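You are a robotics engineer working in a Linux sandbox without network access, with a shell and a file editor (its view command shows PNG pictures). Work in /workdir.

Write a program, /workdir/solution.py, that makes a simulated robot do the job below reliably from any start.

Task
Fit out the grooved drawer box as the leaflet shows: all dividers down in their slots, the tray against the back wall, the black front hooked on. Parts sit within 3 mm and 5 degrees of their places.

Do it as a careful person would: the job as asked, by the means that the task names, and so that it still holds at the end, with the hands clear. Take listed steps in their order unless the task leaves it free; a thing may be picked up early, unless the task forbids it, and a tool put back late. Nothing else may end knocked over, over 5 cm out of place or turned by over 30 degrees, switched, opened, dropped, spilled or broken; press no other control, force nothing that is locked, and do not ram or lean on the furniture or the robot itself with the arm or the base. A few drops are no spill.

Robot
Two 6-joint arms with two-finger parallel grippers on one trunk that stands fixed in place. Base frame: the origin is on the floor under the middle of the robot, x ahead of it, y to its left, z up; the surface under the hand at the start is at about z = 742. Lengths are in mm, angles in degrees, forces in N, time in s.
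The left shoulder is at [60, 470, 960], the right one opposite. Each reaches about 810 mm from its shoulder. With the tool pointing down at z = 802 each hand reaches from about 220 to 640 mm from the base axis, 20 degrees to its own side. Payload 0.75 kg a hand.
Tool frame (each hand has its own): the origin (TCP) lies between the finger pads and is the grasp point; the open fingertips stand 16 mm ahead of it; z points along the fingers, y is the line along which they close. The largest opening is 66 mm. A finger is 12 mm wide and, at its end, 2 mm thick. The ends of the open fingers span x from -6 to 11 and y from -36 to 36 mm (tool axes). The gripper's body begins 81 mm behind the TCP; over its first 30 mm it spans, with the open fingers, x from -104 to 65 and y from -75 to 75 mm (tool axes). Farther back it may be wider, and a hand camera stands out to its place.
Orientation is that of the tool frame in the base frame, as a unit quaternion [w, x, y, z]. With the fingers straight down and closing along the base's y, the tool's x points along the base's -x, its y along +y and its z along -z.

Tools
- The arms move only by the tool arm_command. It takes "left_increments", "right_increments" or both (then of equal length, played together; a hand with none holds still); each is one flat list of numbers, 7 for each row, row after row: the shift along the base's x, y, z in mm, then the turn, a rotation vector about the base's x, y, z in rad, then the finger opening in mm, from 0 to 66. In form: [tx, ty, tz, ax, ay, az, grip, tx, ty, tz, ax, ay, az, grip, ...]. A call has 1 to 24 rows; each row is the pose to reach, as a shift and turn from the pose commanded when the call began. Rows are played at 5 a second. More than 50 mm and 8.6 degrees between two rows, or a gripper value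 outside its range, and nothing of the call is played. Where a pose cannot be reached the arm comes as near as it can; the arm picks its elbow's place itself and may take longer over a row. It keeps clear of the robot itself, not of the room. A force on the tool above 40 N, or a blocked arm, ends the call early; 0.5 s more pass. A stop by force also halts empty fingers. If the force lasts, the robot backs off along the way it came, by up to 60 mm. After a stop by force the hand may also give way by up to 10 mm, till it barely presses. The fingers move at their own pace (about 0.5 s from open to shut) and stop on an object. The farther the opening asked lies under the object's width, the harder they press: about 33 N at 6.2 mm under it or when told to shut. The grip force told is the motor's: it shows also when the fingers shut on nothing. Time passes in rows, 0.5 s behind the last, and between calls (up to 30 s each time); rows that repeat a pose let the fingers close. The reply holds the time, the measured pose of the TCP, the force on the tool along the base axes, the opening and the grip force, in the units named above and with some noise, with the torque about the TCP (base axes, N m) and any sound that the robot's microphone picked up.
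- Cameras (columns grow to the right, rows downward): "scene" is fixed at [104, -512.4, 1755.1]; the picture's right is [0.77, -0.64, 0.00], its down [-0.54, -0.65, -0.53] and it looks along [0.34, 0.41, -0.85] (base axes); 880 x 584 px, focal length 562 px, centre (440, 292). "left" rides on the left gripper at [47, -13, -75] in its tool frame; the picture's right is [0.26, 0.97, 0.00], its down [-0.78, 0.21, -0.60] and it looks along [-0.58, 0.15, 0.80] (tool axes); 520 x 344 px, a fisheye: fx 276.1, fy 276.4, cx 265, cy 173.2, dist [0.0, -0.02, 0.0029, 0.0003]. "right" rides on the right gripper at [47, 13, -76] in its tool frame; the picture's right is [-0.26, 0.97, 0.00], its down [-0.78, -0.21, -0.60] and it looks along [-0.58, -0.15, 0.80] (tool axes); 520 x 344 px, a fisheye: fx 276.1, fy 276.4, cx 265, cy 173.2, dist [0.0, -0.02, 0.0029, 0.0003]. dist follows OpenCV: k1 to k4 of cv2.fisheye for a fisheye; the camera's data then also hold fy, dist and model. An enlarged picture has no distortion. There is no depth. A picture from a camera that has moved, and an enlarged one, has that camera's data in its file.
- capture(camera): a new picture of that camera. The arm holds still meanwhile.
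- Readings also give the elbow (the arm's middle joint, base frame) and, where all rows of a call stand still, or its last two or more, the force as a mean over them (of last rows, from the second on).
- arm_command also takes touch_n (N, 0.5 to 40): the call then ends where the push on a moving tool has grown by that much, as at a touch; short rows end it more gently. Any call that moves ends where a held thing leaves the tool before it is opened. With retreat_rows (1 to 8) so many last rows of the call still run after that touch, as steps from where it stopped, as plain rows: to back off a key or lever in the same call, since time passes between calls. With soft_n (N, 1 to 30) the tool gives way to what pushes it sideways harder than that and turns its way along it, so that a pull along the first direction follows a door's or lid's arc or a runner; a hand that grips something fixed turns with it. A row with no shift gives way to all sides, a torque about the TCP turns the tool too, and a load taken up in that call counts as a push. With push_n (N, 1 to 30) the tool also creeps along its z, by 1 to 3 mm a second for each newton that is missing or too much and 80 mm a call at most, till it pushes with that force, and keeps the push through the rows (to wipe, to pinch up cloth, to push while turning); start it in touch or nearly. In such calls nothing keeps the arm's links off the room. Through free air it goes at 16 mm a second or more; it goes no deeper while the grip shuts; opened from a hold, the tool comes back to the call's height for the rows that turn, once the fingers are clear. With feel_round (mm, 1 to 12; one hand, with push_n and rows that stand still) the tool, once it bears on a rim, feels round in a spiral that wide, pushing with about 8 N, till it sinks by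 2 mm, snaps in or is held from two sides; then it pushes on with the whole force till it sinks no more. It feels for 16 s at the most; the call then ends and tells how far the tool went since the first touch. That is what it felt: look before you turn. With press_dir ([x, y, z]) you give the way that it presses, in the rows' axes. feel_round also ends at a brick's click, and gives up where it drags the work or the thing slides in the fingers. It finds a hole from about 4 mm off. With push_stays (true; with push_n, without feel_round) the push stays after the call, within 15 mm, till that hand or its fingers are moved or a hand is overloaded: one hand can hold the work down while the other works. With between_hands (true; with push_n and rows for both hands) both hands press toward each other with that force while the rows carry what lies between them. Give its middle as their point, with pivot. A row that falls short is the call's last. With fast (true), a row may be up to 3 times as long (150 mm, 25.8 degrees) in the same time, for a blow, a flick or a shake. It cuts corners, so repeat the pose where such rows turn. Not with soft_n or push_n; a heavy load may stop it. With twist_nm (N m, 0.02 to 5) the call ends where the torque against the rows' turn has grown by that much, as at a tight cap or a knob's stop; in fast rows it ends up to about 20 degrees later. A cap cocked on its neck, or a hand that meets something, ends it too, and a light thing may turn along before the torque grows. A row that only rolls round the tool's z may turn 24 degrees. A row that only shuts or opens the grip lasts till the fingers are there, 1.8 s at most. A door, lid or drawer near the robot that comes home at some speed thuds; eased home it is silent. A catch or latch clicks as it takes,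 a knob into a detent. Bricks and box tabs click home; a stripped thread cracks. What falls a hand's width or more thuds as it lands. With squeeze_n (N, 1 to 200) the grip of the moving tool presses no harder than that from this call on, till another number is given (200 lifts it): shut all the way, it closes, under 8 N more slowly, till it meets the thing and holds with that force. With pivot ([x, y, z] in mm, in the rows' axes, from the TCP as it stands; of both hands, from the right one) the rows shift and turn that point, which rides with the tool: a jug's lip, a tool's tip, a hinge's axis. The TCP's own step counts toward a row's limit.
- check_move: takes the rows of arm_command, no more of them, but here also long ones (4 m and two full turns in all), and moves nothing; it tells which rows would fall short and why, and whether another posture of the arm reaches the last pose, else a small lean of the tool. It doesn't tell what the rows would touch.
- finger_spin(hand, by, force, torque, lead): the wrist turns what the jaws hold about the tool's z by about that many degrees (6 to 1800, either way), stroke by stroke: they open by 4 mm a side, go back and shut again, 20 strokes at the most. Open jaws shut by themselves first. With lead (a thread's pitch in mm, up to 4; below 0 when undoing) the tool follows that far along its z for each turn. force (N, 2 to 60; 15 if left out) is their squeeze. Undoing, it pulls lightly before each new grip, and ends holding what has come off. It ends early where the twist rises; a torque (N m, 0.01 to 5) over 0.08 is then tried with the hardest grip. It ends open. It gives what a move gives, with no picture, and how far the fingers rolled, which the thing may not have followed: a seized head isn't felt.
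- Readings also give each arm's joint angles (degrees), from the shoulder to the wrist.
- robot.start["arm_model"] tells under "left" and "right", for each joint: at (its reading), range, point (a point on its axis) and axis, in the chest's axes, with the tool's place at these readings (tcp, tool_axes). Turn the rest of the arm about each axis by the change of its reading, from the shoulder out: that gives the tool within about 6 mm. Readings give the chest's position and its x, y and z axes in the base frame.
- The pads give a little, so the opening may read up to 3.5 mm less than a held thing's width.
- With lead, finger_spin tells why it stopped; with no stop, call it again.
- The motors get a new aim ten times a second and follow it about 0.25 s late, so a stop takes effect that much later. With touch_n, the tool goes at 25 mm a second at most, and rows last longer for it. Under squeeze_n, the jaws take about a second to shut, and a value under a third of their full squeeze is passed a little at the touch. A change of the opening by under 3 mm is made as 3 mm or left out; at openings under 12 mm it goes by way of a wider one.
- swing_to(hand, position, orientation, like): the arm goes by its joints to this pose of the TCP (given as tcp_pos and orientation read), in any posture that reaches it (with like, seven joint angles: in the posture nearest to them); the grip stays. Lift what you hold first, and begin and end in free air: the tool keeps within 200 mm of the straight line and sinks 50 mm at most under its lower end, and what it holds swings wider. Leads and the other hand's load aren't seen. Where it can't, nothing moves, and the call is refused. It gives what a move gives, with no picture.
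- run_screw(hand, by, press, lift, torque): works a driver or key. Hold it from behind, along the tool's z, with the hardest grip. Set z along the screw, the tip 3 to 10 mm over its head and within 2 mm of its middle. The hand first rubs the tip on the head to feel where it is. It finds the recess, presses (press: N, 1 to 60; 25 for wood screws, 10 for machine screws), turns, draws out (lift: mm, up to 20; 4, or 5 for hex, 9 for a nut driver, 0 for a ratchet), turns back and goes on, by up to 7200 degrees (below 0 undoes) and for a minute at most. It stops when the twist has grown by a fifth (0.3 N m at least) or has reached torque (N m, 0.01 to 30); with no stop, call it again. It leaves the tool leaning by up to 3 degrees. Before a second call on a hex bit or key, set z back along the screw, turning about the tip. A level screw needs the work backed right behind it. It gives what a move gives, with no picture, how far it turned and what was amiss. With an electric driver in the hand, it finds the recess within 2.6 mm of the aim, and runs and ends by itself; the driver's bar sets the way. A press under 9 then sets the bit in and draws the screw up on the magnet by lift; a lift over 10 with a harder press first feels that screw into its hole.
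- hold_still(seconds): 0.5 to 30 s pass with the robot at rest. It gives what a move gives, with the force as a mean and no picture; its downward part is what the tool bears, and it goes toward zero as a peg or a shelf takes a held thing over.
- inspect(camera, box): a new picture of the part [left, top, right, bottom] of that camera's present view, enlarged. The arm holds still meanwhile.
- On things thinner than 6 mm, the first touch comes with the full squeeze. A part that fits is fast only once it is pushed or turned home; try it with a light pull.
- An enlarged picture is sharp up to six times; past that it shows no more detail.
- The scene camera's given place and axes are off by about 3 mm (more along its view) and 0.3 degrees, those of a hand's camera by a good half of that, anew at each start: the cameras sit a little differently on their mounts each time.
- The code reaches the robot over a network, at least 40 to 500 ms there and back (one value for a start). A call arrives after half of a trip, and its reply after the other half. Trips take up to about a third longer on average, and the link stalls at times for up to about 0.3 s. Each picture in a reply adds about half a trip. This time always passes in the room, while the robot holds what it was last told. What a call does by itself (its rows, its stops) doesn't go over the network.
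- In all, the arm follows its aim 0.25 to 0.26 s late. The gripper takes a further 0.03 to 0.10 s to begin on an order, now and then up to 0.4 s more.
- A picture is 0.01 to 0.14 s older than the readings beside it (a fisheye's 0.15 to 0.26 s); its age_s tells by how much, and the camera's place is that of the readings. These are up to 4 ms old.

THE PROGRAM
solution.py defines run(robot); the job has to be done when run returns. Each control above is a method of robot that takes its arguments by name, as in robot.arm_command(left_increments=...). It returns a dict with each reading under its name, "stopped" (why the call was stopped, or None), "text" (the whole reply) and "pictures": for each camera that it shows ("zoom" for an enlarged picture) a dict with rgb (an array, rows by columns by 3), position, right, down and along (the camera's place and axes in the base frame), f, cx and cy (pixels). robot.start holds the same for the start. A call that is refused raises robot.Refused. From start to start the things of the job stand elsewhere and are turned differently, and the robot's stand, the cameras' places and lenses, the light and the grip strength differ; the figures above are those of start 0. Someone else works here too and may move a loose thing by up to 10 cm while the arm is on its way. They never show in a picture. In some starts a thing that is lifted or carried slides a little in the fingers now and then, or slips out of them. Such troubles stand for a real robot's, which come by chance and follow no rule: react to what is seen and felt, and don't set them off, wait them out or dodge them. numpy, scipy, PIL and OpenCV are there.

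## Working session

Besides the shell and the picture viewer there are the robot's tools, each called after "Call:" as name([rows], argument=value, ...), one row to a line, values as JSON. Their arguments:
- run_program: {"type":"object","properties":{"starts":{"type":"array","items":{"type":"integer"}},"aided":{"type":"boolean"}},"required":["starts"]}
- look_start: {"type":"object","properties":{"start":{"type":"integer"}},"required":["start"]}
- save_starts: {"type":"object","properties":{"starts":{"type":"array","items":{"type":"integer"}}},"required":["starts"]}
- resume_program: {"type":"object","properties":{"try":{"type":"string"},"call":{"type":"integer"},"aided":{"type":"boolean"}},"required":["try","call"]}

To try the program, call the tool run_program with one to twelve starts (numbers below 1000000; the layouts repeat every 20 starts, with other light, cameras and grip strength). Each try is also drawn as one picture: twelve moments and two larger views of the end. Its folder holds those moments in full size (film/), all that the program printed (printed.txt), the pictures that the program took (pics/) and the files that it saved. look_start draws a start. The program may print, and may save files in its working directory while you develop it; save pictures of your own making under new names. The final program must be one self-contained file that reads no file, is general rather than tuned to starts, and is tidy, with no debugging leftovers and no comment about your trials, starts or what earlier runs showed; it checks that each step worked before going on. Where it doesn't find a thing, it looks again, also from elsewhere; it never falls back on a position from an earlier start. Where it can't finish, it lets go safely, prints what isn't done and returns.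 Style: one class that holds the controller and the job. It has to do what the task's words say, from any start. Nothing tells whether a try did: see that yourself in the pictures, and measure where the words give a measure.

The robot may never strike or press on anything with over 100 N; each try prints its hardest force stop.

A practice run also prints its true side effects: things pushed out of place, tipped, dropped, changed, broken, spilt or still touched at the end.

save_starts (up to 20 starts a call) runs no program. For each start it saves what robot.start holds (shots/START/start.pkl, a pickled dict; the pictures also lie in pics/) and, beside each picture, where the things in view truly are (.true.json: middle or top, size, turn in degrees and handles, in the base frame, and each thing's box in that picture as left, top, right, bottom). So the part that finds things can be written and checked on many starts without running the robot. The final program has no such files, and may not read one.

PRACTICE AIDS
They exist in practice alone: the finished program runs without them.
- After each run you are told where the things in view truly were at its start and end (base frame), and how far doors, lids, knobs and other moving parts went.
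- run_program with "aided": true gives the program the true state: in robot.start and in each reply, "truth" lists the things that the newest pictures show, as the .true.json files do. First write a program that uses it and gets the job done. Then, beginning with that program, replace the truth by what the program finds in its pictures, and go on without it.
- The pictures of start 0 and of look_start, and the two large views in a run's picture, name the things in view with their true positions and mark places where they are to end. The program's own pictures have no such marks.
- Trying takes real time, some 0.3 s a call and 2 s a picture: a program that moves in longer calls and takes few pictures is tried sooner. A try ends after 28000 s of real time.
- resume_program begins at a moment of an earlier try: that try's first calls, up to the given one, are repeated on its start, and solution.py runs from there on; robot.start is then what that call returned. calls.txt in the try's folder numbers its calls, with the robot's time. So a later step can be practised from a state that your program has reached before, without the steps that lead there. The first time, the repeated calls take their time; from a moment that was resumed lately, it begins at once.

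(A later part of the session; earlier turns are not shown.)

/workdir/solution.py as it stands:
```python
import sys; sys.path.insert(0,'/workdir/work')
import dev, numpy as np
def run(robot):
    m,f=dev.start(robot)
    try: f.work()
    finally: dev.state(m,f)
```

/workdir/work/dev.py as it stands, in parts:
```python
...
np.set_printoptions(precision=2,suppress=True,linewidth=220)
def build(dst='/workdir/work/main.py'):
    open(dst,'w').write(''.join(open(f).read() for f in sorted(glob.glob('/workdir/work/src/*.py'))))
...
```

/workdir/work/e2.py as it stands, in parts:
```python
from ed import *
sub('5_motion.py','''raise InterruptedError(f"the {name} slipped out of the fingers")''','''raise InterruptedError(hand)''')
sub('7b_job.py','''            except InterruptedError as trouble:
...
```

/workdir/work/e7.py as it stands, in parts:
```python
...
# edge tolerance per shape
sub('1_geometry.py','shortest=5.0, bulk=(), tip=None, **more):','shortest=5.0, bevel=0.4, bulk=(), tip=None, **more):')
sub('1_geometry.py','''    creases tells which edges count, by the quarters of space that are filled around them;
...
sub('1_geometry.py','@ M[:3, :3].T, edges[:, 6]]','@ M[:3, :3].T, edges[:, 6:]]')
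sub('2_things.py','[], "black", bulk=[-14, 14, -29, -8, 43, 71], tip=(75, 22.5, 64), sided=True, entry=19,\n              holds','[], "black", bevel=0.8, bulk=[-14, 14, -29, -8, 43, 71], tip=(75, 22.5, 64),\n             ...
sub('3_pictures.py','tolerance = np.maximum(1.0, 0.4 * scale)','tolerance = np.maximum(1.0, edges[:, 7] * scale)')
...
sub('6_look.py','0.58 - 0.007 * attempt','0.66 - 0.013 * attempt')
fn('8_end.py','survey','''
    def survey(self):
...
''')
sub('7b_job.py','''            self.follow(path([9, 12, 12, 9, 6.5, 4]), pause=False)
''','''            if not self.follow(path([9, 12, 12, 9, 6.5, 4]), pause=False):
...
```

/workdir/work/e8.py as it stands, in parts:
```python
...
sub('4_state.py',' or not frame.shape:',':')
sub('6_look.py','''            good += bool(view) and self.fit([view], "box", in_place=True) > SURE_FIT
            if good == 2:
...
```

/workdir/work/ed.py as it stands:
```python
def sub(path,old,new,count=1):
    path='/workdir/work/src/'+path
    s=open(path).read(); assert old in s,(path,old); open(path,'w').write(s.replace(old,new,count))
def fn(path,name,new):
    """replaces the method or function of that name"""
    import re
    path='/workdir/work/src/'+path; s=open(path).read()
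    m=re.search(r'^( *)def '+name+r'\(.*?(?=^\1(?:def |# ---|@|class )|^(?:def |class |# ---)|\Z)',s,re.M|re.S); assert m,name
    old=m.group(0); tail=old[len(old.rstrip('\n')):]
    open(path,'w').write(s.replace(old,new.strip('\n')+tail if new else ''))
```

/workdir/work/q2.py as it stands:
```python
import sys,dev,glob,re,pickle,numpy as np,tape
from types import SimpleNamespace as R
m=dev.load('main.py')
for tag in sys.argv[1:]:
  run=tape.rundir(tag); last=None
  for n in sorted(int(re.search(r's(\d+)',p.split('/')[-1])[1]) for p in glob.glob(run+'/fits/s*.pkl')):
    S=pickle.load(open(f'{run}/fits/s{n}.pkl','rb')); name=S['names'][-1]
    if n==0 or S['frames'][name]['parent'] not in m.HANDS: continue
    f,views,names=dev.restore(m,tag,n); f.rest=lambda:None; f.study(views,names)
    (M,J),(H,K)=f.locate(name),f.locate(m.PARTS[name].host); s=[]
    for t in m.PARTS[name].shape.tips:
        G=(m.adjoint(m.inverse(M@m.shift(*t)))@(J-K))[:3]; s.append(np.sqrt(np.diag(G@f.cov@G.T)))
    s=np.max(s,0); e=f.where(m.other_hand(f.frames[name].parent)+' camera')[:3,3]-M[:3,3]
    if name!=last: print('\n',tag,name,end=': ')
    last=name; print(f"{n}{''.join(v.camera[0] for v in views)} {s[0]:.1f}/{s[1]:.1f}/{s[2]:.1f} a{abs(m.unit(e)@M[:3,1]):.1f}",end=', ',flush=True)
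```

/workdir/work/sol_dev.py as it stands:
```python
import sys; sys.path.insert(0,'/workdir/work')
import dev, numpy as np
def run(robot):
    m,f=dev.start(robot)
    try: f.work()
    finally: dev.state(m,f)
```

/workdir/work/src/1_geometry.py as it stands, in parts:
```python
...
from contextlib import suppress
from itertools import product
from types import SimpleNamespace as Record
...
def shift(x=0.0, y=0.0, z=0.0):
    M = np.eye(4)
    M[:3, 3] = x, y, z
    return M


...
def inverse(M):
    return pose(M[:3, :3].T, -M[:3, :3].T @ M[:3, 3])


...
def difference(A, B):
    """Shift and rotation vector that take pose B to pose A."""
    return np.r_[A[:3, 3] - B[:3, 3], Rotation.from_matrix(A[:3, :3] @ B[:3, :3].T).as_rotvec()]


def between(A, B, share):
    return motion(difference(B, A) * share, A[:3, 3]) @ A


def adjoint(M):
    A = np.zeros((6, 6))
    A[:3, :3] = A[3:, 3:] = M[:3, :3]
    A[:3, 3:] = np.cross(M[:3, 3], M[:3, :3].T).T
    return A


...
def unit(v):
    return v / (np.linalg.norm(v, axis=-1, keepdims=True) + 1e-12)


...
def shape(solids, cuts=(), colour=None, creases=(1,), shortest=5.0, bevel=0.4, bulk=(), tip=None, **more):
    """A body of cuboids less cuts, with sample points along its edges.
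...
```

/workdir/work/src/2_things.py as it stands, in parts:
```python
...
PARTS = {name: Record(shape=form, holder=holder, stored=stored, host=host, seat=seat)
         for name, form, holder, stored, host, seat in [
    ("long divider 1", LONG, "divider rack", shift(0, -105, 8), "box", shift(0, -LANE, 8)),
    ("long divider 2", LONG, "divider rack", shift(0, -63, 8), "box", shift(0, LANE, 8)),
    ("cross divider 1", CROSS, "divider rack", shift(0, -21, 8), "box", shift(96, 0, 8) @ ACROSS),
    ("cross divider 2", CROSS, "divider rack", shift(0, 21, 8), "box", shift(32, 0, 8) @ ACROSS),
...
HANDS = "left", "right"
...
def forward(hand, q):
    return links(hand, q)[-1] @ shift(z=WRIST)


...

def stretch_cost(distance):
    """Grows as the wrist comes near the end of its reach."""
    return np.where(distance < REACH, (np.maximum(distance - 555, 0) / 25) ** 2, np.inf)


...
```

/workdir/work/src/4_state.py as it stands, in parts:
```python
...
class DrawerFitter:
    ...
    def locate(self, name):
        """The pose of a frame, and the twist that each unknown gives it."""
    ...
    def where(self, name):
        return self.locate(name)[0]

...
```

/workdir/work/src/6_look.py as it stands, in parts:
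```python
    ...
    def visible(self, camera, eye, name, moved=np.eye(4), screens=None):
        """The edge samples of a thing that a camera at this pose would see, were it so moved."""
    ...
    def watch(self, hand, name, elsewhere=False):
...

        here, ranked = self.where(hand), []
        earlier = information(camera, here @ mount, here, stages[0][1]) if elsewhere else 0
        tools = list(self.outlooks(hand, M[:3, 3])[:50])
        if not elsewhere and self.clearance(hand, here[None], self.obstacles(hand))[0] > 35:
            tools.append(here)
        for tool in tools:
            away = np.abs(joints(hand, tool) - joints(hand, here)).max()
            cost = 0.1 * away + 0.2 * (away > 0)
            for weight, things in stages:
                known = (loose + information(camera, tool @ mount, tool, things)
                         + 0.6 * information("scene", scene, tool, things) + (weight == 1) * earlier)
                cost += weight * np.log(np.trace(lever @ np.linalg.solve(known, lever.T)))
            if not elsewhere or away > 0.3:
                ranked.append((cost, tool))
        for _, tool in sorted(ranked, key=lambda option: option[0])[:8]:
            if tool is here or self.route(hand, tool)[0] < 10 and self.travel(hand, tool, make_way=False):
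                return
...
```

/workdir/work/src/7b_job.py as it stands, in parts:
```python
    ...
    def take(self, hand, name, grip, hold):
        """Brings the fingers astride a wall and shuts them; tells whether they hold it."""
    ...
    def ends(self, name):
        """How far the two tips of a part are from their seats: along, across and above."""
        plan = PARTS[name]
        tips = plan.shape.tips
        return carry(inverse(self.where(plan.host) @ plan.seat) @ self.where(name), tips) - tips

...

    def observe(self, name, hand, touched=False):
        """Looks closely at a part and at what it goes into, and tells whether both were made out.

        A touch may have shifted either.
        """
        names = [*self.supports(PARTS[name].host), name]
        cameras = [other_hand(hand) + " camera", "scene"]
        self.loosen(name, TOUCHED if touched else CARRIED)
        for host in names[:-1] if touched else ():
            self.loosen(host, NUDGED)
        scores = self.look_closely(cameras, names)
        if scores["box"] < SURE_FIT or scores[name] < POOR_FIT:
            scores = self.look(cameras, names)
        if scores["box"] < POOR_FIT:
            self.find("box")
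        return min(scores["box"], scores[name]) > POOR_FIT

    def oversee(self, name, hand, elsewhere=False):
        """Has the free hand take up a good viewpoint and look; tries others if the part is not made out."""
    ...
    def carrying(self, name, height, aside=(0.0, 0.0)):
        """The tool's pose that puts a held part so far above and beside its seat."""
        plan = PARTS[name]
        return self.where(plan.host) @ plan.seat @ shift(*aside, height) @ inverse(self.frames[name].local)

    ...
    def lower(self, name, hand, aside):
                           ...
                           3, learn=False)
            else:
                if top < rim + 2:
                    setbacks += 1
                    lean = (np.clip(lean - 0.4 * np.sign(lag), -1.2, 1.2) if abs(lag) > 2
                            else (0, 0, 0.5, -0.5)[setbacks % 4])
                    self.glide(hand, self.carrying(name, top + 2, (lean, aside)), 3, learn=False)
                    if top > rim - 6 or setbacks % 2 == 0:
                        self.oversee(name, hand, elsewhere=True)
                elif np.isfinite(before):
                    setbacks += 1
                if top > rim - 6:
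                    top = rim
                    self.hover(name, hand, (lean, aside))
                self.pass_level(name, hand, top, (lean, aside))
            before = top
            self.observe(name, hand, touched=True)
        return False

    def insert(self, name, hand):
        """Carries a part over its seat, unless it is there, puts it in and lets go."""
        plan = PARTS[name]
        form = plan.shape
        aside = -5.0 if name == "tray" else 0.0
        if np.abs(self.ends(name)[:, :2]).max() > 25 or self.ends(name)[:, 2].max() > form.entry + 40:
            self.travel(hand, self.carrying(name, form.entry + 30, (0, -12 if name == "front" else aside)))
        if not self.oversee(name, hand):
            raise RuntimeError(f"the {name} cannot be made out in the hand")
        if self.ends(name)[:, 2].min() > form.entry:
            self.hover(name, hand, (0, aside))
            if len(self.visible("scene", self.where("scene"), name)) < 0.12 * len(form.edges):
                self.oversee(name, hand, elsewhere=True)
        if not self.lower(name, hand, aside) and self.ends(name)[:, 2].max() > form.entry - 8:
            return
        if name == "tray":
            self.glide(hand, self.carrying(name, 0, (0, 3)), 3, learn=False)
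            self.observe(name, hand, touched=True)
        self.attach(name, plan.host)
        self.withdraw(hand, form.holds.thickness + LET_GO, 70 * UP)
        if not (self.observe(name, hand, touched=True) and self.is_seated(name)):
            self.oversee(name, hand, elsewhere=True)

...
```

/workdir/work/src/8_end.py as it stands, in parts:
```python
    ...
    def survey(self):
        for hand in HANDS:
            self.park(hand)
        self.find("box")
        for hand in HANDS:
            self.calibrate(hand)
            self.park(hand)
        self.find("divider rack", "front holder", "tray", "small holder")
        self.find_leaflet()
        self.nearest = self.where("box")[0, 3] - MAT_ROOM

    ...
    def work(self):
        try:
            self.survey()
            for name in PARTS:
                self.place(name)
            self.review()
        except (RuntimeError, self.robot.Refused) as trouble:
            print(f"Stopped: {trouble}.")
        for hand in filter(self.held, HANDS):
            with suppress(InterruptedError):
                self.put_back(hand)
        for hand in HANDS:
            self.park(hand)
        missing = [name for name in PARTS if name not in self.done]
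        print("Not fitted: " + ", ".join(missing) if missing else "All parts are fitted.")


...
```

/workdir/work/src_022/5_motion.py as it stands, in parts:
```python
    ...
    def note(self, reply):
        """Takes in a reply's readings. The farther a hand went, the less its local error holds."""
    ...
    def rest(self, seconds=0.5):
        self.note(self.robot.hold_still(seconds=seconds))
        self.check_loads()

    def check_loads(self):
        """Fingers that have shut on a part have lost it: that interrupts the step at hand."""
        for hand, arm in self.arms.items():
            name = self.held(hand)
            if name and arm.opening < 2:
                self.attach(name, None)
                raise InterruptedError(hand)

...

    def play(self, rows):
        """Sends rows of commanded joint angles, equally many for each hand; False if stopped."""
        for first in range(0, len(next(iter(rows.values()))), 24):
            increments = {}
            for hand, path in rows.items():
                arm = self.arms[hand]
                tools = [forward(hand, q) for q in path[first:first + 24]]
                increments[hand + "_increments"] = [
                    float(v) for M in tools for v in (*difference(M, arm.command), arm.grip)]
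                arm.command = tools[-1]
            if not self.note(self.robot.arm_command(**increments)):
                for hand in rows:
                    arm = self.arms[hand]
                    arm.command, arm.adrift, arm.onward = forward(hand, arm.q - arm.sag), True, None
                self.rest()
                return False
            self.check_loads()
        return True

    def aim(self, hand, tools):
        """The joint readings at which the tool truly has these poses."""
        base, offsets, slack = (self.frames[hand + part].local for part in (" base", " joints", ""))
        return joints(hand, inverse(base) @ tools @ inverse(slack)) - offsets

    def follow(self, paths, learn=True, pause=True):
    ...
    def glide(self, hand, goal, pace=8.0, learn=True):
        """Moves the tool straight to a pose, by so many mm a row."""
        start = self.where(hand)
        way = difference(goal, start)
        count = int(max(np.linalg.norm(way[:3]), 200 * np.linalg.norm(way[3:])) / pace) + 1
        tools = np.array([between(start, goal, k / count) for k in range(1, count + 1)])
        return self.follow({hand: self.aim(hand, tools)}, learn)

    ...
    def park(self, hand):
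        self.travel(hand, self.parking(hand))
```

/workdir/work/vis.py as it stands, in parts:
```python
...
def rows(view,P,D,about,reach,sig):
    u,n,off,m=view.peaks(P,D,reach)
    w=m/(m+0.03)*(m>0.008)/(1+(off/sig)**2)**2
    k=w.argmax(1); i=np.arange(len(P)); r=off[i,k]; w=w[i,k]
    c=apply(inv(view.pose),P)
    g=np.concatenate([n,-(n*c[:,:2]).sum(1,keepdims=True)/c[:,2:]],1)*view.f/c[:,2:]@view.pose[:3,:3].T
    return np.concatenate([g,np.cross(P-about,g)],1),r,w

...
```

```bash
cd /workdir/work; cp -r src src_023; cat > /tmp/e.py <<'EOF'
import sys; sys.path.insert(0,'/workdir/work')
from ed import *
fn('5_motion.py','play','''
    def play(self, rows):
        """Sends rows of commanded joint angles, equally many for each hand; False if stopped."""
        stops = [[self.arms[hand].command, *(forward(hand, q) for q in path)] for hand, path in rows.items()]
        poses = []
        for now, then in pairwise(zip(*stops)):
            count = 1 + int(max(row_share(a, b) for a, b in zip(now, then)))
            poses += [[between(a, b, k / count) for a, b in zip(now, then)] for k in range(1, count + 1)]
        for first in range(0, len(poses), 24):
            paths = dict(zip(rows, zip(*poses[first:first + 24])))
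            ran = self.note(self.robot.arm_command(**{hand + "_increments": [
                float(v) for M in path for v in (*difference(M, self.arms[hand].command), self.arms[hand].grip)]
                for hand, path in paths.items()}))
            for hand, path in paths.items():
                arm = self.arms[hand]
                arm.command = path[-1]
                if not ran:
                    arm.command, arm.adrift, arm.onward = forward(hand, arm.q - arm.sag), True, None
            if not ran:
                self.rest()
                return False
            self.check_loads()
        return True
''')
sub('1_geometry.py','from itertools import product','from itertools import pairwise, product')
sub('2_things.py','''def stretch_cost(''','''def row_share(A, B):
    """The step between two tool poses, in the longest steps that a row may take."""
    step = difference(B, A)
    return max(np.linalg.norm(step[:3]) / 47, np.linalg.norm(step[3:]) / 0.142)


def stretch_cost(''')
sub('6_look.py','''            cost = 0.1 * away + 0.2 * (away > 0)
''','''            facing = abs(unit((tool @ mount - M)[:3, 3]) @ M[:3, 1])
            cost = 0.1 * away + 0.2 * (away > 0) + 3 * max(0, 1 - facing / 0.35)
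''')
sub('7b_job.py','''    def observe(self''','''    def blur(self, name):
        """How unsure it is where the tips of a part are against what it goes into."""
        (M, J), K = self.locate(name), self.locate(PARTS[name].host)[1]
        G = np.concatenate([(adjoint(inverse(M @ shift(*tip))) @ (J - K))[:3] for tip in PARTS[name].shape.tips])
        return np.sqrt(np.diag(G @ self.cov @ G.T).max())

    def observe(self''')
sub('7b_job.py','''                        self.oversee(name, hand, elsewhere=True)
                elif np.isfinite(before):''','''                        self.oversee(name, hand, elsewhere=True)
                        top = self.ends(name)[:, 2].max()
                        self.glide(hand, self.carrying(name, top, (lean, aside)), 3, learn=False)
                elif np.isfinite(before):''')
sub('7b_job.py','''            self.observe(name, hand, touched=True)
        return False
''','''            self.observe(name, hand, touched=True)
            if self.blur(name) > 1.4:
                self.oversee(name, hand, elsewhere=True)
        return False
''')
sub('7b_job.py','''            if len(self.visible("scene", self.where("scene"), name)) < 0.12 * len(form.edges):''','''            if self.blur(name) > 0.7:''')
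sub('8_end.py','''            with suppress(InterruptedError):''','''            with suppress(InterruptedError, self.robot.Refused):''')
sub('8_end.py','''        for hand in HANDS:
            self.park(hand)
        missing''','''        for hand in HANDS:
            with suppress(InterruptedError, self.robot.Refused):
                self.park(hand)
        missing''')
EOF
python3 /tmp/e.py; python3 dev.py; sed -n '/def lower/,/def insert/p' src/7b_job.py; timeout 500 python3 q2.py 023_start86 2>&1 | tail -12
```

```text
    def lower(self, name, hand, aside):
        """Takes a held part down to its seat, step by step.

        An end that lags rubs or rests on something: the part is then levelled, led a little farther
        from that end's wall, and run up to that height again.
        """
        rim, lean, setbacks, before = PARTS[name].shape.entry, 0.0, 0, np.inf
        while setbacks < 8:
            heights = self.ends(name)[:, 2]
            top, lag = heights.max(), heights[1] - heights[0]
            if top < min(2 + 0.5 * setbacks, 3.5):
                return True
            if top < min(rim - 3, before - 2) and abs(lag) < 3.5:
                step = 7 if top > rim - 7 else 16
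                self.glide(hand, self.carrying(name, top - step if top > step + 3 else -2, (lean, aside)),
                           3, learn=False)
            else:
                if top < rim + 2:
                    setbacks += 1
                    lean = (np.clip(lean - 0.4 * np.sign(lag), -1.2, 1.2) if abs(lag) > 2
                            else (0, 0, 0.5, -0.5)[setbacks % 4])
                    self.glide(hand, self.carrying(name, top + 2, (lean, aside)), 3, learn=False)
                    if top > rim - 6 or setbacks % 2 == 0:
                        self.oversee(name, hand, elsewhere=True)
                        top = self.ends(name)[:, 2].max()
                        self.glide(hand, self.carrying(name, top, (lean, aside)), 3, learn=False)
                elif np.isfinite(before):
                    setbacks += 1
                if top > rim - 6:
                    top = rim
                    self.hover(name, hand, (lean, aside))
                self.pass_level(name, hand, top, (lean, aside))
            before = top
            self.observe(name, hand, touched=True)
            if self.blur(name) > 1.4:
                self.oversee(name, hand, elsewhere=True)
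        return False

    def insert(self, name, hand):

 023_start86 long divider 1: 104r 0.4/1.5/1.3 a0.7, 106rrs 0.2/0.3/0.3 a0.7, 111rrs 0.2/0.3/0.3 a0.7, 117rrs 0.2/0.3/0.4 a0.7, 122rrs 0.2/0.3/0.3 a0.7, 127rrs 0.2/0.4/0.4 a0.7, 132rrs 0.3/0.6/0.7 a0.6, 137rrs 0.2/0.6/0.7 a0.6, 142rrs 0.2/0.6/0.7 a0.6, 147rrs 0.2/0.6/0.7 a0.6, 
 023_start86 long divider 2: 173r 0.6/2.5/1.7 a0.8, 175rrs 0.2/0.3/0.3 a0.8, 180rrs 0.2/0.3/0.3 a0.8, 189rrs 0.2/0.4/0.4 a0.7, 194rrs 0.2/0.4/0.4 a0.7, 199rrs 0.2/0.5/0.5 a0.7, 204rrs 0.2/0.6/0.6 a0.7, 209rrs 0.2/0.6/0.6 a0.7, 214rrs 0.2/0.7/0.7 a0.7, 
 023_start86 cross divider 1: 244r 0.3/1.8/1.6 a0.7, 246rrs 0.1/0.3/0.5 a0.7, 251rrs 0.1/0.3/0.4 a0.7, 260rrs 0.1/0.4/0.5 a0.7, 265rrs 0.1/0.4/0.6 a0.7, 270rrs 0.2/0.5/0.7 a0.6, 275rrs 0.3/0.6/0.8 a0.6, 280rrs 0.3/0.8/1.0 a0.6, 293rrs 0.3/0.7/1.0 a0.6, 301r 0.4/0.6/0.9 a0.1, 303rs 0.4/0.6/1.3 a0.1, 312rs 0.5/0.6/1.4 a0.1, 316rs 0.8/0.7/1.6 a0.1, 
 023_start86 cross divider 2: 341r 1.2/1.5/1.9 a0.5, 343rrs 0.1/0.3/0.4 a0.5, 348rrs 0.1/0.3/0.4 a0.5, 356rrs 0.2/0.4/0.7 a0.5, 361rrs 0.2/0.5/0.7 a0.5, 366rrs 0.2/0.5/0.8 a0.4, 371rrs 1.1/0.9/5.5 a0.4, 376rs 0.7/1.0/1.6 a0.4, 380rs 0.7/1.2/1.8 a0.4, 
 023_start86 short divider 1: 405r 1.4/1.6/1.5 a0.6, 407rs 0.1/0.3/0.4 a0.6, 411rs 0.1/0.3/0.3 a0.5, 417rs 0.2/0.3/0.4 a0.5, 421rs 0.2/0.4/0.5 a0.5, 425rs 0.2/0.4/0.6 a0.5, 429rs 0.2/0.5/0.7 a0.5, 433rs 0.4/0.8/1.2 a0.5, 437rs 0.3/0.6/1.0 a0.5, 
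 023_start86 short divider 2: 460r 0.9/1.9/1.6 a0.7, 462rs 0.1/0.3/0.3 a0.7, 466rs 0.1/0.3/0.3 a0.7, 472rs 0.1/0.4/0.4 a0.7, 476rs 0.2/0.4/0.4 a0.6, 480rs 0.2/0.5/0.5 a0.6, 484rs 0.2/0.7/0.8 a0.6, 488rs 0.3/0.8/1.0 a0.6, 492rs 0.3/0.9/1.1 a0.6, 
 023_start86 tray: 556l 0.3/0.6/0.8 a0.6, 558lls 0.1/0.2/0.3 a0.6, 563lls 0.1/0.2/0.3 a0.6, 569lls 0.1/0.2/0.3 a0.5, 574lls 0.1/0.2/0.3 a0.5, 579lls 0.1/0.2/0.3 a0.5, 584lls 0.1/0.2/0.3 a0.5, 
 023_start86 tray divider 1: 616l 0.5/1.5/1.3 a0.8, 618l 0.2/1.0/0.8 a0.7, 621l 0.2/0.8/0.7 a0.7, 627l 0.2/0.6/0.6 a0.5, 629l 0.2/0.3/0.4 a0.5, 634l 0.9/0.9/1.1 a0.5, 637l 1.2/1.0/2.7 a0.5, 639ls 1.1/0.9/2.7 a0.5, 
 023_start86 tray divider 2: 666l 0.5/1.5/1.3 a0.8, 668l 0.2/1.0/0.9 a0.7, 671l 0.2/0.8/0.7 a0.7, 677l 0.3/0.6/0.6 a0.3, 679l 0.3/0.5/0.5 a0.3, 685l 0.8/0.7/1.6 a0.2, 688l 1.1/1.1/2.9 a0.2, 690ls 1.1/0.8/2.9 a0.2, 
 023_start86 front: 715l 0.7/1.4/1.2 a0.6, 717lls 0.2/0.3/0.3 a0.6, 722lls 0.2/0.3/0.3 a0.5, 728lls 0.2/0.3/0.3 a0.5, 734lls 0.2/0.3/0.3 a0.5, 741l 0.3/0.4/0.4 a0.6, 743lls 0.2/0.3/0.3 a0.6, 749lls 0.2/0.3/0.3 a0.6, 759lls 0.2/0.3/0.3 a0.6, 764lls 0.2/0.3/0.3 a0.6, 769lls 0.2/0.3/0.3 a0.6, 
```

```bash
cd /workdir; cp work/main.py solution.py
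```

```text
(no output)
```

Call:
run_program(starts=[110,115])

```text
start 110: the program ran to its end; ended at 1288 s after 741 calls; force stops 0; side effects: none; picture: runs/024_start110/film.png
truly, at the start (base frame, mm): grooved drawer box middle [446.0, 59.0, 784.0], turned 5.0 degrees; long divider middle [421.0, 253.0, 769.0], turned 5.0 degrees; cross divider middle [414.0, 337.0, 769.0], turned 5.0 degrees; short divider middle [407.0, 420.0, 769.0], turned 5.0 degrees; long divider middle [417.0, 295.0, 769.0], turned 5.0 degrees; cross divider middle [410.0, 379.0, 769.0], turned 5.0 degrees; short divider middle [404.0, 462.0, 769.0], turned 5.0 degrees; top tray middle [557.0, -410.0, 755.0], turned -87.0 degrees; tray divider middle [378.0, -388.0, 761.0], turned -20.0 degrees; tray divider middle [362.0, -429.0, 761.0], turned -20.0 degrees; hook-on drawer front middle [408.0, -283.0, 805.0], turned -93.0 degrees; divider holder middle [412.0, 358.0, 751.0], turned -85.0 degrees; front holder middle [408.0, -284.0, 754.0], turned -93.0 degrees
truly, at the end (base frame, mm): grooved drawer box middle [424.0, -104.0, 784.0], turned -3.0 degrees; long divider middle [422.0, -141.0, 771.0], turned -3.0 degrees; cross divider middle [520.0, -110.0, 771.0], turned -93.0 degrees; short divider middle [390.0, -143.0, 771.0], turned -94.0 degrees; long divider middle [426.0, -67.0, 771.0], turned -3.0 degrees; cross divider middle [456.0, -106.0, 771.0], turned -93.0 degrees; short divider middle [330.0, -58.0, 771.0], turned 87.0 degrees; top tray middle [529.0, -109.0, 807.0], turned 176.0 degrees; tray divider middle [531.0, -75.0, 809.0], turned -3.0 degrees; tray divider middle [527.0, -144.0, 809.0], turned -3.0 degrees; hook-on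 drawer front middle [241.0, -92.0, 801.0], turned -4.0 degrees; divider holder middle [412.0, 358.0, 751.0], turned -85.0 degrees; white mailer left front ear middle [303.0, -820.0, 741.0], turned to -0.0 degrees (shut 90.0, open 0.0); white mailer left inner wall middle [400.0, -746.0, 741.0], turned to 0.0 degrees (shut 90.0, open 0.0); white mailer left wall top middle [400.0, -780.0, 741.0], turned to 0.0 degrees (shut 90.0, open 0.0); spare hinge pack middle [420.0, -635.0, 750.0], turned -10.0 degrees
truly, parts that move: white mailer left inner wall turns from 90 (shut) to 0 (open) degrees: 0 at the start, 0 to 0 on the way, 0 at the end; white mailer left wall top turns from 90 (shut) to 0 (open) degrees: 0 at the start, 0 to 0 on the way, 0 at the end; white mailer left front ear turns from 90 (shut) to 0 (open) degrees: -0 at the start, -0 to -0 on the way, -0 at the end; white mailer front wall turns from 90 (shut) to 0 (open) degrees: 0 at the start, 0 to 0 on the way, 0 at the end; white mailer left outer wall turns from 90 (shut) to 0 (open) degrees: 0 at the start, 0 to 0 on the way, 0 at the end
All parts are fitted.

start 115: the program ran to its end; ended at 1496 s after 864 calls; force stops 0; side effects: none; picture: runs/024_start115/film.png
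truly, at the start (base frame, mm): grooved drawer box middle [517.0, -114.0, 784.0], turned -175.0 degrees; long divider middle [577.0, 162.0, 769.0], turned -4.0 degrees; cross divider middle [583.0, 246.0, 769.0], turned -4.0 degrees; short divider middle [589.0, 330.0, 769.0], turned -4.0 degrees; long divider middle [580.0, 204.0, 769.0], turned -4.0 degrees; cross divider middle [586.0, 288.0, 769.0], turned -4.0 degrees; short divider middle [591.0, 372.0, 769.0], turned -4.0 degrees; top tray middle [635.0, -517.0, 755.0], turned -94.0 degrees; tray divider middle [432.0, -526.0, 761.0], turned -29.0 degrees; tray divider middle [410.0, -564.0, 761.0], turned -29.0 degrees; hook-on drawer front middle [484.0, -386.0, 805.0], turned -93.0 degrees; front holder middle [484.0, -387.0, 754.0], turned -93.0 degrees; small holder middle [421.0, -545.0, 747.0], turned -119.0 degrees
truly, at the end (base frame, mm): grooved drawer box middle [426.0, -122.0, 784.0], turned -60.0 degrees; long divider middle [394.0, -141.0, 771.0], turned -60.0 degrees; cross divider middle [475.0, -205.0, 771.0], turned 30.0 degrees; short divider middle [375.0, -115.0, 771.0], turned -150.0 degrees; long divider middle [458.0, -103.0, 771.0], turned -60.0 degrees; cross divider middle [442.0, -150.0, 771.0], turned 30.0 degrees; short divider middle [413.0, -19.0, 771.0], turned 30.0 degrees; top tray middle [480.0, -212.0, 807.0], turned -60.0 degrees; tray divider middle [510.0, -194.0, 809.0], turned -60.0 degrees; tray divider middle [450.0, -230.0, 809.0], turned -59.0 degrees; hook-on drawer front middle [333.0, 36.0, 801.0], turned -60.0 degrees; small holder middle [421.0, -545.0, 747.0], turned -119.0 degrees; spare hinge pack middle [470.0, -735.0, 750.0], turned -10.0 degrees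; front holder middle [484.0, -387.0, 754.0], turned -93.0 degrees; white mailer left inner wall middle [450.0, -846.0, 741.0], turned to 0.0 degrees (shut 90.0, open 0.0)
truly, parts that move: white mailer left inner wall turns from 90 (shut) to 0 (open) degrees: 0 at the start, 0 to 0 on the way, 0 at the end; white mailer left wall top turns from 90 (shut) to 0 (open) degrees: 0 at the start, 0 to 0 on the way, 0 at the end
All parts are fitted.
```

View /workdir/runs/024_start115/film.png

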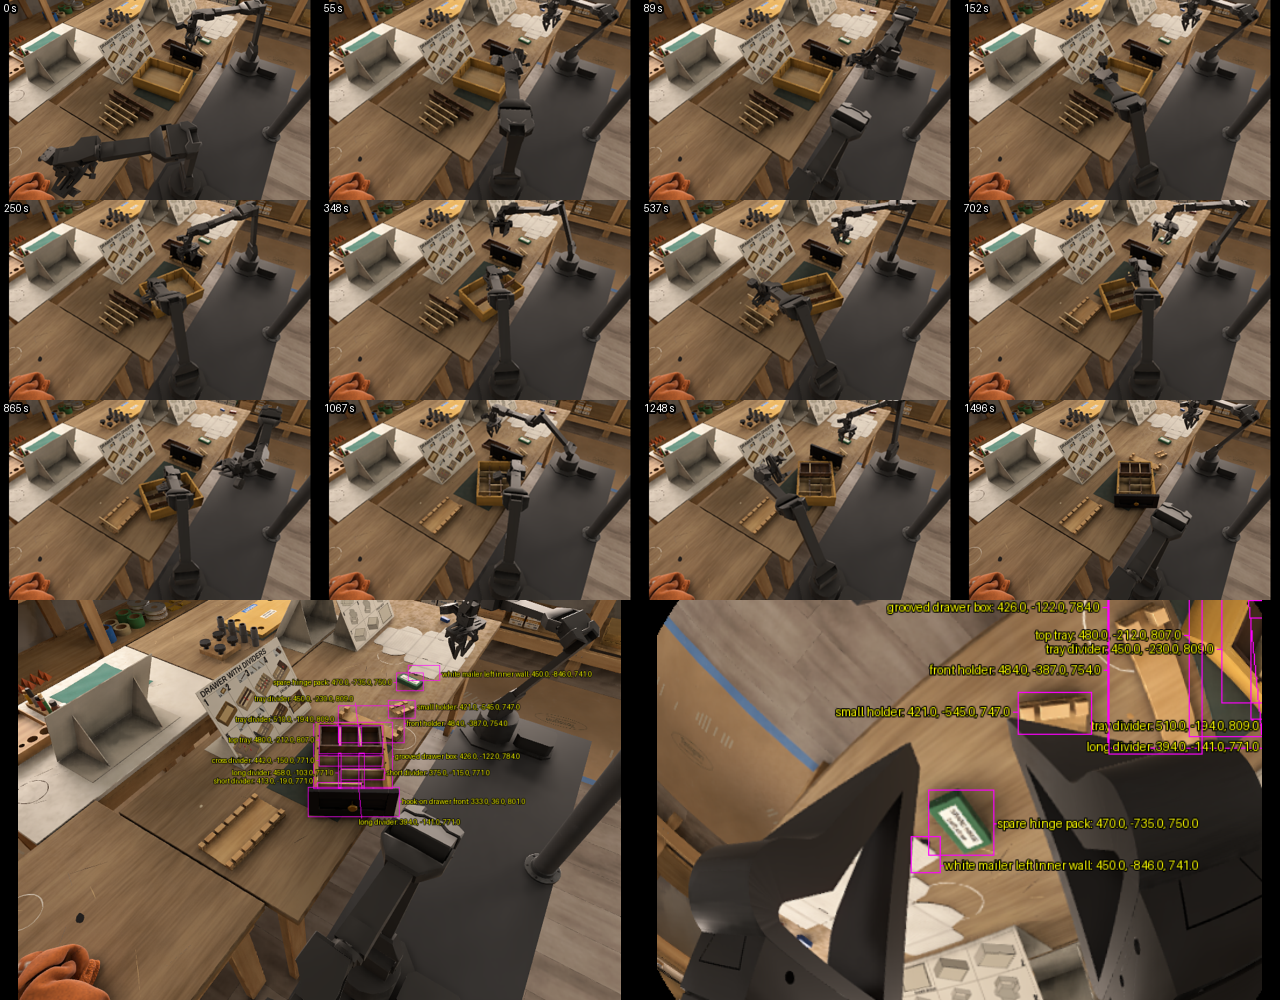

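```bash
cd /workdir; ls runs/024_start115; head -c 600 runs/024_start115/calls.txt; cp work/main.py work/main_024.py; cp work/sol_dev.py solution.py
```

```text
calls.txt
film
film.png
pics
printed.txt
solution.py
1 0.8 s swing_to
2 6.4 s arm_command
3 9.9 s arm_command
4 10.8 s swing_to
5 16.1 s arm_command
6 20.5 s arm_command
7 20.6 s inspect
8 24.2 s inspect
9 30.6 s arm_command
10 35.9 s arm_command
11 41.3 s arm_command
12 42.5 s arm_command
13 42.5 s inspect
14 43.7 s hold_still
15 49.4 s arm_command
16 53.6 s arm_command
17 53.7 s inspect
18 54.8 s hold_still
19 60.4 s arm_command
20 65.7 s arm_command
21 71.1 s arm_command
22 72.9 s arm_command
23 78.6 s arm_command
24 84.0 s arm_command
25 88.1 s arm_command
26 88.2 s inspect
27 89.3 s hold_still
28 95.2 s arm_command
29 99.7 s arm_command
30 
```

Call:
run_program(starts=[104,116,119,124,136,139], aided=true)

```text
start 104: the program ran to its end; ended at 1825 s after 897 calls; force stops 0; side effects: none; picture: runs/025_start104/film.png
truly, at the start (base frame, mm): grooved drawer box middle [506.0, 45.0, 784.0], turned 170.0 degrees; long divider middle [476.0, 249.0, 769.0], turned -9.0 degrees; cross divider middle [490.0, 332.0, 769.0], turned -9.0 degrees; short divider middle [504.0, 415.0, 769.0], turned -9.0 degrees; long divider middle [483.0, 290.0, 769.0], turned -9.0 degrees; cross divider middle [497.0, 373.0, 769.0], turned -9.0 degrees; short divider middle [510.0, 456.0, 769.0], turned -9.0 degrees; top tray middle [554.0, -449.0, 755.0], turned -84.0 degrees; tray divider middle [348.0, -388.0, 761.0], turned 1.0 degrees; tray divider middle [348.0, -432.0, 761.0], turned 1.0 degrees; hook-on drawer front middle [485.0, -306.0, 805.0], turned -89.0 degrees; divider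 holder middle [493.0, 352.0, 751.0], turned -99.0 degrees; front holder middle [485.0, -307.0, 754.0], turned -89.0 degrees; small holder middle [348.0, -410.0, 747.0], turned -89.0 degrees
truly, at the end (base frame, mm): grooved drawer box middle [415.0, -50.0, 784.0], turned 161.0 degrees; long divider middle [428.0, -15.0, 771.0], turned -19.0 degrees; cross divider middle [325.0, -18.0, 771.0], turned -109.0 degrees; short divider middle [460.0, -23.0, 771.0], turned 71.0 degrees; long divider middle [404.0, -84.0, 771.0], turned -19.0 degrees; cross divider middle [386.0, -39.0, 771.0], turned -109.0 degrees; short divider middle [493.0, -120.0, 771.0], turned -110.0 degrees; top tray middle [317.0, -15.0, 807.0], turned -19.0 degrees; tray divider middle [305.0, -47.0, 809.0], turned -19.0 degrees; tray divider middle [328.0, 19.0, 809.0], turned -20.0 degrees; hook-on drawer front middle [589.0, -110.0, 801.0], turned 161.0 degrees; small holder middle [348.0, -409.0, 747.0], turned -89.0 degrees; spare hinge pack middle [470.0, -635.0, 750.0], turned -10.0 degrees; white mailer left inner wall middle [450.0, -746.0, 741.0], turned to 0.0 degrees (shut 90.0, open 0.0); white mailer left front ear middle [353.0, -820.0, 741.0], turned to -0.0 degrees (shut 90.0, open 0.0); white mailer left wall top middle [450.0, -780.0, 741.0], turned to 0.0 degrees (shut 90.0, open 0.0)
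truly, parts that move: white mailer left inner wall turns from 90 (shut) to 0 (open) degrees: 0 at the start, 0 to 0 on the way, 0 at the end; white mailer left wall top turns from 90 (shut) to 0 (open) degrees: 0 at the start, 0 to 0 on the way, 0 at the end; white mailer left front ear turns from 90 (shut) to 0 (open) degrees: -0 at the start, -0 to -0 on the way, -0 at the end
All parts are fitted.

start 116: the program ran to its end; ended at 1716 s after 887 calls; force stops 0; side effects: none; picture: runs/025_start116/film.png
truly, at the start (base frame, mm): grooved drawer box middle [495.0, 10.0, 784.0], turned 170.0 degrees; long divider middle [497.0, 261.0, 769.0], turned -7.0 degrees; cross divider middle [507.0, 344.0, 769.0], turned -7.0 degrees; short divider middle [518.0, 428.0, 769.0], turned -7.0 degrees; long divider middle [502.0, 303.0, 769.0], turned -7.0 degrees; cross divider middle [513.0, 386.0, 769.0], turned -7.0 degrees; short divider middle [523.0, 469.0, 769.0], turned -7.0 degrees; top tray middle [625.0, -431.0, 755.0], turned -95.0 degrees; tray divider middle [409.0, -418.0, 761.0], turned 33.0 degrees; tray divider middle [433.0, -454.0, 761.0], turned 33.0 degrees; hook-on drawer front middle [429.0, -294.0, 805.0], turned -92.0 degrees; divider holder middle [510.0, 365.0, 751.0], turned -97.0 degrees; front holder middle [429.0, -295.0, 754.0], turned -92.0 degrees
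truly, at the end (base frame, mm): grooved drawer box middle [388.0, -77.0, 784.0], turned 170.0 degrees; long divider middle [394.0, -40.0, 771.0], turned -10.0 degrees; cross divider middle [293.0, -60.0, 771.0], turned -100.0 degrees; short divider middle [426.0, -42.0, 771.0], turned 80.0 degrees; long divider middle [382.0, -114.0, 771.0], turned -10.0 degrees; cross divider middle [356.0, -71.0, 771.0], turned -100.0 degrees; short divider middle [476.0, -134.0, 771.0], turned -100.0 degrees; top tray middle [284.0, -60.0, 807.0], turned -10.0 degrees; tray divider middle [290.0, -25.0, 809.0], turned 170.0 degrees; tray divider middle [279.0, -95.0, 809.0], turned 170.0 degrees; hook-on drawer front middle [568.0, -108.0, 801.0], turned 170.0 degrees; small holder middle [421.0, -436.0, 747.0], turned -57.0 degrees; spare hinge pack middle [470.0, -635.0, 750.0], turned -10.0 degrees; white mailer left inner wall middle [450.0, -746.0, 741.0], turned to 0.0 degrees (shut 90.0, open 0.0); white mailer left front ear middle [353.0, -820.0, 741.0], turned to -0.0 degrees (shut 90.0, open 0.0); white mailer left wall top middle [450.0, -780.0, 741.0], turned to 0.0 degrees (shut 90.0, open 0.0)
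truly, parts that move: white mailer left inner wall turns from 90 (shut) to 0 (open) degrees: 0 at the start, 0 to 0 on the way, 0 at the end; white mailer left wall top turns from 90 (shut) to 0 (open) degrees: 0 at the start, 0 to 0 on the way, 0 at the end; white mailer left front ear turns from 90 (shut) to 0 (open) degrees: -0 at the start, -0 to -0 on the way, -0 at the end
All parts are fitted.

start 119: the program ran to its end; ended at 1522 s after 755 calls; force stops 0; side effects: none; picture: runs/025_start119/film.png
truly, at the start (base frame, mm): grooved drawer box middle [502.0, 31.0, 784.0], turned 177.0 degrees; long divider middle [470.0, 260.0, 769.0], turned 8.0 degrees; cross divider middle [459.0, 343.0, 769.0], turned 8.0 degrees; short divider middle [447.0, 426.0, 769.0], turned 8.0 degrees; long divider middle [465.0, 301.0, 769.0], turned 8.0 degrees; cross divider middle [453.0, 384.0, 769.0], turned 8.0 degrees; short divider middle [441.0, 467.0, 769.0], turned 8.0 degrees; top tray middle [570.0, -455.0, 755.0], turned -97.0 degrees; tray divider middle [377.0, -410.0, 761.0], turned -9.0 degrees; tray divider middle [370.0, -453.0, 761.0], turned -9.0 degrees; hook-on drawer front middle [494.0, -304.0, 805.0], turned -91.0 degrees; divider holder middle [456.0, 363.0, 751.0], turned -82.0 degrees; front holder middle [494.0, -305.0, 754.0], turned -91.0 degrees
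truly, at the end (base frame, mm): grooved drawer box middle [398.0, -77.0, 784.0], turned 168.0 degrees; long divider middle [406.0, -41.0, 771.0], turned -12.0 degrees; cross divider middle [304.0, -57.0, 771.0], turned -102.0 degrees; short divider middle [438.0, -45.0, 771.0], turned 78.0 degrees; long divider middle [390.0, -113.0, 771.0], turned -12.0 degrees; cross divider middle [366.0, -70.0, 771.0], turned -102.0 degrees; short divider middle [484.0, -137.0, 771.0], turned -102.0 degrees; top tray middle [295.0, -55.0, 807.0], turned -12.0 degrees; tray divider middle [288.0, -89.0, 809.0], turned -12.0 degrees; tray divider middle [303.0, -21.0, 809.0], turned -12.0 degrees; hook-on drawer front middle [577.0, -116.0, 801.0], turned 168.0 degrees; spare hinge pack middle [470.0, -635.0, 750.0], turned -10.0 degrees; white mailer left inner wall middle [450.0, -746.0, 741.0], turned to 0.0 degrees (shut 90.0, open 0.0); white mailer left wall top middle [450.0, -780.0, 741.0], turned to 0.0 degrees (shut 90.0, open 0.0); white mailer left outer wall middle [450.0, -815.0, 741.0], turned to 0.0 degrees (shut 90.0, open 0.0); white mailer left front ear middle [353.0, -820.0, 741.0], turned to -0.0 degrees (shut 90.0, open 0.0)
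truly, parts that move: white mailer left inner wall turns from 90 (shut) to 0 (open) degrees: 0 at the start, 0 to 0 on the way, 0 at the end; white mailer left wall top turns from 90 (shut) to 0 (open) degrees: 0 at the start, 0 to 0 on the way, 0 at the end; white mailer left outer wall turns from 90 (shut) to 0 (open) degrees: 0 at the start, 0 to 0 on the way, 0 at the end; white mailer left front ear turns from 90 (shut) to 0 (open) degrees: -0 at the start, -0 to -0 on the way, -0 at the end
All parts are fitted.

start 124: the program ran to its end; ended at 1990 s after 970 calls; force stops 0; side effects: none; picture: runs/025_start124/film.png
truly, at the start (base frame, mm): grooved drawer box middle [506.0, 45.0, 784.0], turned 170.0 degrees; long divider middle [477.0, 249.0, 769.0], turned -9.0 degrees; cross divider middle [490.0, 331.0, 769.0], turned -9.0 degrees; short divider middle [504.0, 414.0, 769.0], turned -9.0 degrees; long divider middle [483.0, 290.0, 769.0], turned -9.0 degrees; cross divider middle [497.0, 373.0, 769.0], turned -9.0 degrees; short divider middle [511.0, 456.0, 769.0], turned -9.0 degrees; top tray middle [554.0, -450.0, 755.0], turned -84.0 degrees; tray divider middle [348.0, -388.0, 761.0], turned 1.0 degrees; tray divider middle [348.0, -432.0, 761.0], turned 1.0 degrees; hook-on drawer front middle [485.0, -306.0, 805.0], turned -89.0 degrees; divider holder middle [494.0, 352.0, 751.0], turned -99.0 degrees; front holder middle [485.0, -307.0, 754.0], turned -89.0 degrees
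truly, at the end (base frame, mm): grooved drawer box middle [415.0, -50.0, 784.0], turned 161.0 degrees; long divider middle [427.0, -15.0, 771.0], turned -19.0 degrees; cross divider middle [324.0, -18.0, 771.0], turned -109.0 degrees; short divider middle [458.0, -23.0, 771.0], turned 70.0 degrees; long divider middle [402.0, -84.0, 771.0], turned -19.0 degrees; cross divider middle [384.0, -39.0, 771.0], turned -109.0 degrees; short divider middle [492.0, -120.0, 771.0], turned -110.0 degrees; top tray middle [316.0, -14.0, 807.0], turned -19.0 degrees; tray divider middle [305.0, -46.0, 809.0], turned -19.0 degrees; tray divider middle [328.0, 20.0, 809.0], turned -19.0 degrees; hook-on drawer front middle [588.0, -110.0, 801.0], turned 160.0 degrees; small holder middle [348.0, -410.0, 747.0], turned -90.0 degrees; spare hinge pack middle [470.0, -635.0, 750.0], turned -10.0 degrees; white mailer left inner wall middle [450.0, -746.0, 741.0], turned to 0.0 degrees (shut 90.0, open 0.0); white mailer left front ear middle [353.0, -820.0, 741.0], turned to -0.0 degrees (shut 90.0, open 0.0); white mailer left wall top middle [450.0, -780.0, 741.0], turned to 0.0 degrees (shut 90.0, open 0.0)
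truly, parts that move: white mailer left inner wall turns from 90 (shut) to 0 (open) degrees: 0 at the start, 0 to 0 on the way, 0 at the end; white mailer left wall top turns from 90 (shut) to 0 (open) degrees: 0 at the start, 0 to 0 on the way, 0 at the end; white mailer left front ear turns from 90 (shut) to 0 (open) degrees: -0 at the start, -0 to -0 on the way, -0 at the end
All parts are fitted.

start 136: the program ran to its end; ended at 1542 s after 847 calls; force stops 0; side effects: none; picture: runs/025_start136/film.png
truly, at the start (base frame, mm): grooved drawer box middle [495.0, 10.0, 784.0], turned 170.0 degrees; long divider middle [497.0, 261.0, 769.0], turned -7.0 degrees; cross divider middle [507.0, 344.0, 769.0], turned -7.0 degrees; short divider middle [518.0, 428.0, 769.0], turned -7.0 degrees; long divider middle [502.0, 303.0, 769.0], turned -7.0 degrees; cross divider middle [513.0, 386.0, 769.0], turned -7.0 degrees; short divider middle [523.0, 469.0, 769.0], turned -7.0 degrees; top tray middle [625.0, -431.0, 755.0], turned -95.0 degrees; tray divider middle [409.0, -418.0, 761.0], turned 33.0 degrees; tray divider middle [433.0, -454.0, 761.0], turned 33.0 degrees; hook-on drawer front middle [429.0, -294.0, 805.0], turned -92.0 degrees; divider holder middle [510.0, 365.0, 751.0], turned -97.0 degrees; front holder middle [429.0, -295.0, 754.0], turned -92.0 degrees
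truly, at the end (base frame, mm): grooved drawer box middle [392.0, -75.0, 784.0], turned 170.0 degrees; long divider middle [398.0, -38.0, 771.0], turned -10.0 degrees; cross divider middle [298.0, -59.0, 771.0], turned -100.0 degrees; short divider middle [431.0, -41.0, 771.0], turned 80.0 degrees; long divider middle [386.0, -111.0, 771.0], turned -10.0 degrees; cross divider middle [361.0, -70.0, 771.0], turned -100.0 degrees; short divider middle [480.0, -131.0, 771.0], turned -100.0 degrees; top tray middle [289.0, -56.0, 807.0], turned -10.0 degrees; tray divider middle [283.0, -90.0, 809.0], turned 170.0 degrees; tray divider middle [296.0, -21.0, 809.0], turned 170.0 degrees; hook-on drawer front middle [572.0, -105.0, 801.0], turned 170.0 degrees; white mailer left front ear middle [353.0, -820.0, 741.0], turned to -0.0 degrees (shut 90.0, open 0.0); divider holder middle [510.0, 365.0, 751.0], turned -97.0 degrees
truly, parts that move: white mailer left inner wall turns from 90 (shut) to 0 (open) degrees: 0 at the start, 0 to 0 on the way, 0 at the end; white mailer left wall top turns from 90 (shut) to 0 (open) degrees: 0 at the start, 0 to 0 on the way, 0 at the end; white mailer left front ear turns from 90 (shut) to 0 (open) degrees: -0 at the start, -0 to -0 on the way, -0 at the end; white mailer front wall turns from 90 (shut) to 0 (open) degrees: 0 at the start, 0 to 0 on the way, 0 at the end; white mailer left outer wall turns from 90 (shut) to 0 (open) degrees: 0 at the start, 0 to 0 on the way, 0 at the end
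The long divider 1 slipped out of the fingers.
The long divider 1 slipped out of the fingers.
All parts are fitted.

start 139: the program ran to its end; ended at 1830 s after 888 calls; force stops 0; side effects: none; picture: runs/025_start139/film.png
truly, at the start (base frame, mm): grooved drawer box middle [502.0, 31.0, 784.0], turned 177.0 degrees; long divider middle [471.0, 259.0, 769.0], turned 8.0 degrees; cross divider middle [459.0, 343.0, 769.0], turned 8.0 degrees; short divider middle [447.0, 426.0, 769.0], turned 8.0 degrees; long divider middle [465.0, 301.0, 769.0], turned 8.0 degrees; cross divider middle [453.0, 384.0, 769.0], turned 8.0 degrees; short divider middle [441.0, 467.0, 769.0], turned 8.0 degrees; top tray middle [570.0, -455.0, 755.0], turned -97.0 degrees; tray divider middle [377.0, -410.0, 761.0], turned -9.0 degrees; tray divider middle [370.0, -453.0, 761.0], turned -9.0 degrees; hook-on drawer front middle [494.0, -305.0, 805.0], turned -91.0 degrees; divider holder middle [456.0, 363.0, 751.0], turned -82.0 degrees; front holder middle [494.0, -306.0, 754.0], turned -91.0 degrees; small holder middle [373.0, -432.0, 747.0], turned -99.0 degrees
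truly, at the end (base frame, mm): grooved drawer box middle [394.0, -74.0, 784.0], turned 168.0 degrees; long divider middle [403.0, -38.0, 771.0], turned -12.0 degrees; cross divider middle [301.0, -55.0, 771.0], turned -102.0 degrees; short divider middle [434.0, -42.0, 771.0], turned 79.0 degrees; long divider middle [387.0, -111.0, 771.0], turned -12.0 degrees; cross divider middle [363.0, -68.0, 771.0], turned -102.0 degrees; short divider middle [480.0, -134.0, 771.0], turned -102.0 degrees; top tray middle [292.0, -54.0, 807.0], turned -11.0 degrees; tray divider middle [285.0, -88.0, 809.0], turned -11.0 degrees; tray divider middle [298.0, -20.0, 809.0], turned -11.0 degrees; hook-on drawer front middle [574.0, -111.0, 801.0], turned 168.0 degrees; divider holder middle [456.0, 364.0, 751.0], turned -82.0 degrees; white mailer left front ear middle [353.0, -820.0, 741.0], turned to -0.0 degrees (shut 90.0, open 0.0)
truly, parts that move: white mailer left inner wall turns from 90 (shut) to 0 (open) degrees: 0 at the start, 0 to 0 on the way, 0 at the end; white mailer left front ear turns from 90 (shut) to 0 (open) degrees: -0 at the start, -0 to -0 on the way, -0 at the end; white mailer left wall top turns from 90 (shut) to 0 (open) degrees: 0 at the start, 0 to 0 on the way, 0 at the end; white mailer left outer wall turns from 90 (shut) to 0 (open) degrees: 0 at the start, 0 to 0 on the way, 0 at the end; white mailer front wall turns from 90 (shut) to 0 (open) degrees: 0 at the start, 0 to 0 on the way, 0 at the end
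All parts are fitted.
```

```bash
cd /workdir/work; python3 chk.py 025_start104 025_start116 025_start119 025_start124 025_start136 025_start139
```

```text
025_start104 err 1.1 1.2 1.1 1.4 1.8 0.7 1.5 2.0 1.9 0.9 | calls [ 98  72  75  64  95  70  97  50  54 141] drags 2 finds 2 pickfail 0 stops 0 recover 0 lack ['35', '22', '20', '18']
025_start116 err 1.0 1.0 0.6 0.7 0.9 0.7 1.4 1.8 1.0 1.1 | calls [107  91 166  69  58  60 107  47  61  78] drags 2 finds 2 pickfail 0 stops 0 recover 0 lack ['43', '20']
025_start119 err 0.4 0.4 0.1 0.8 0.9 0.7 0.3 0.4 0.4 1.1 | calls [ 98  64  65  67  60  72 102  40  53  85] drags 2 finds 2 pickfail 1 stops 0 recover 0 lack ['45', '43', '26']
025_start124 err 0.3 1.3 0.8 0.9 0.9 0.8 1.8 3.0 2.9 0.7 | calls [132  68  70  72  74  71 111  80  43 184] drags 2 finds 2 pickfail 0 stops 0 recover 0 lack ['21', '43', '9', '20', '18']
025_start136 err 1.0 0.4 0.9 0.8 0.5 0.7 0.9 1.3 1.9 2.0 | calls [159 125  67  64  61  61 100  46  43  77] drags 2 finds 2 pickfail 1 stops 2 recover 0 lack ['20', '43', '20']
025_start139 err 1.4 1.3 1.3 0.7 0.9 0.7 2.0 1.9 2.1 1.4 | calls [101  72  94  63  59 136 102  57  60 103] drags 2 finds 2 pickfail 0 stops 0 recover 0 lack ['31', '43', '24']
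```

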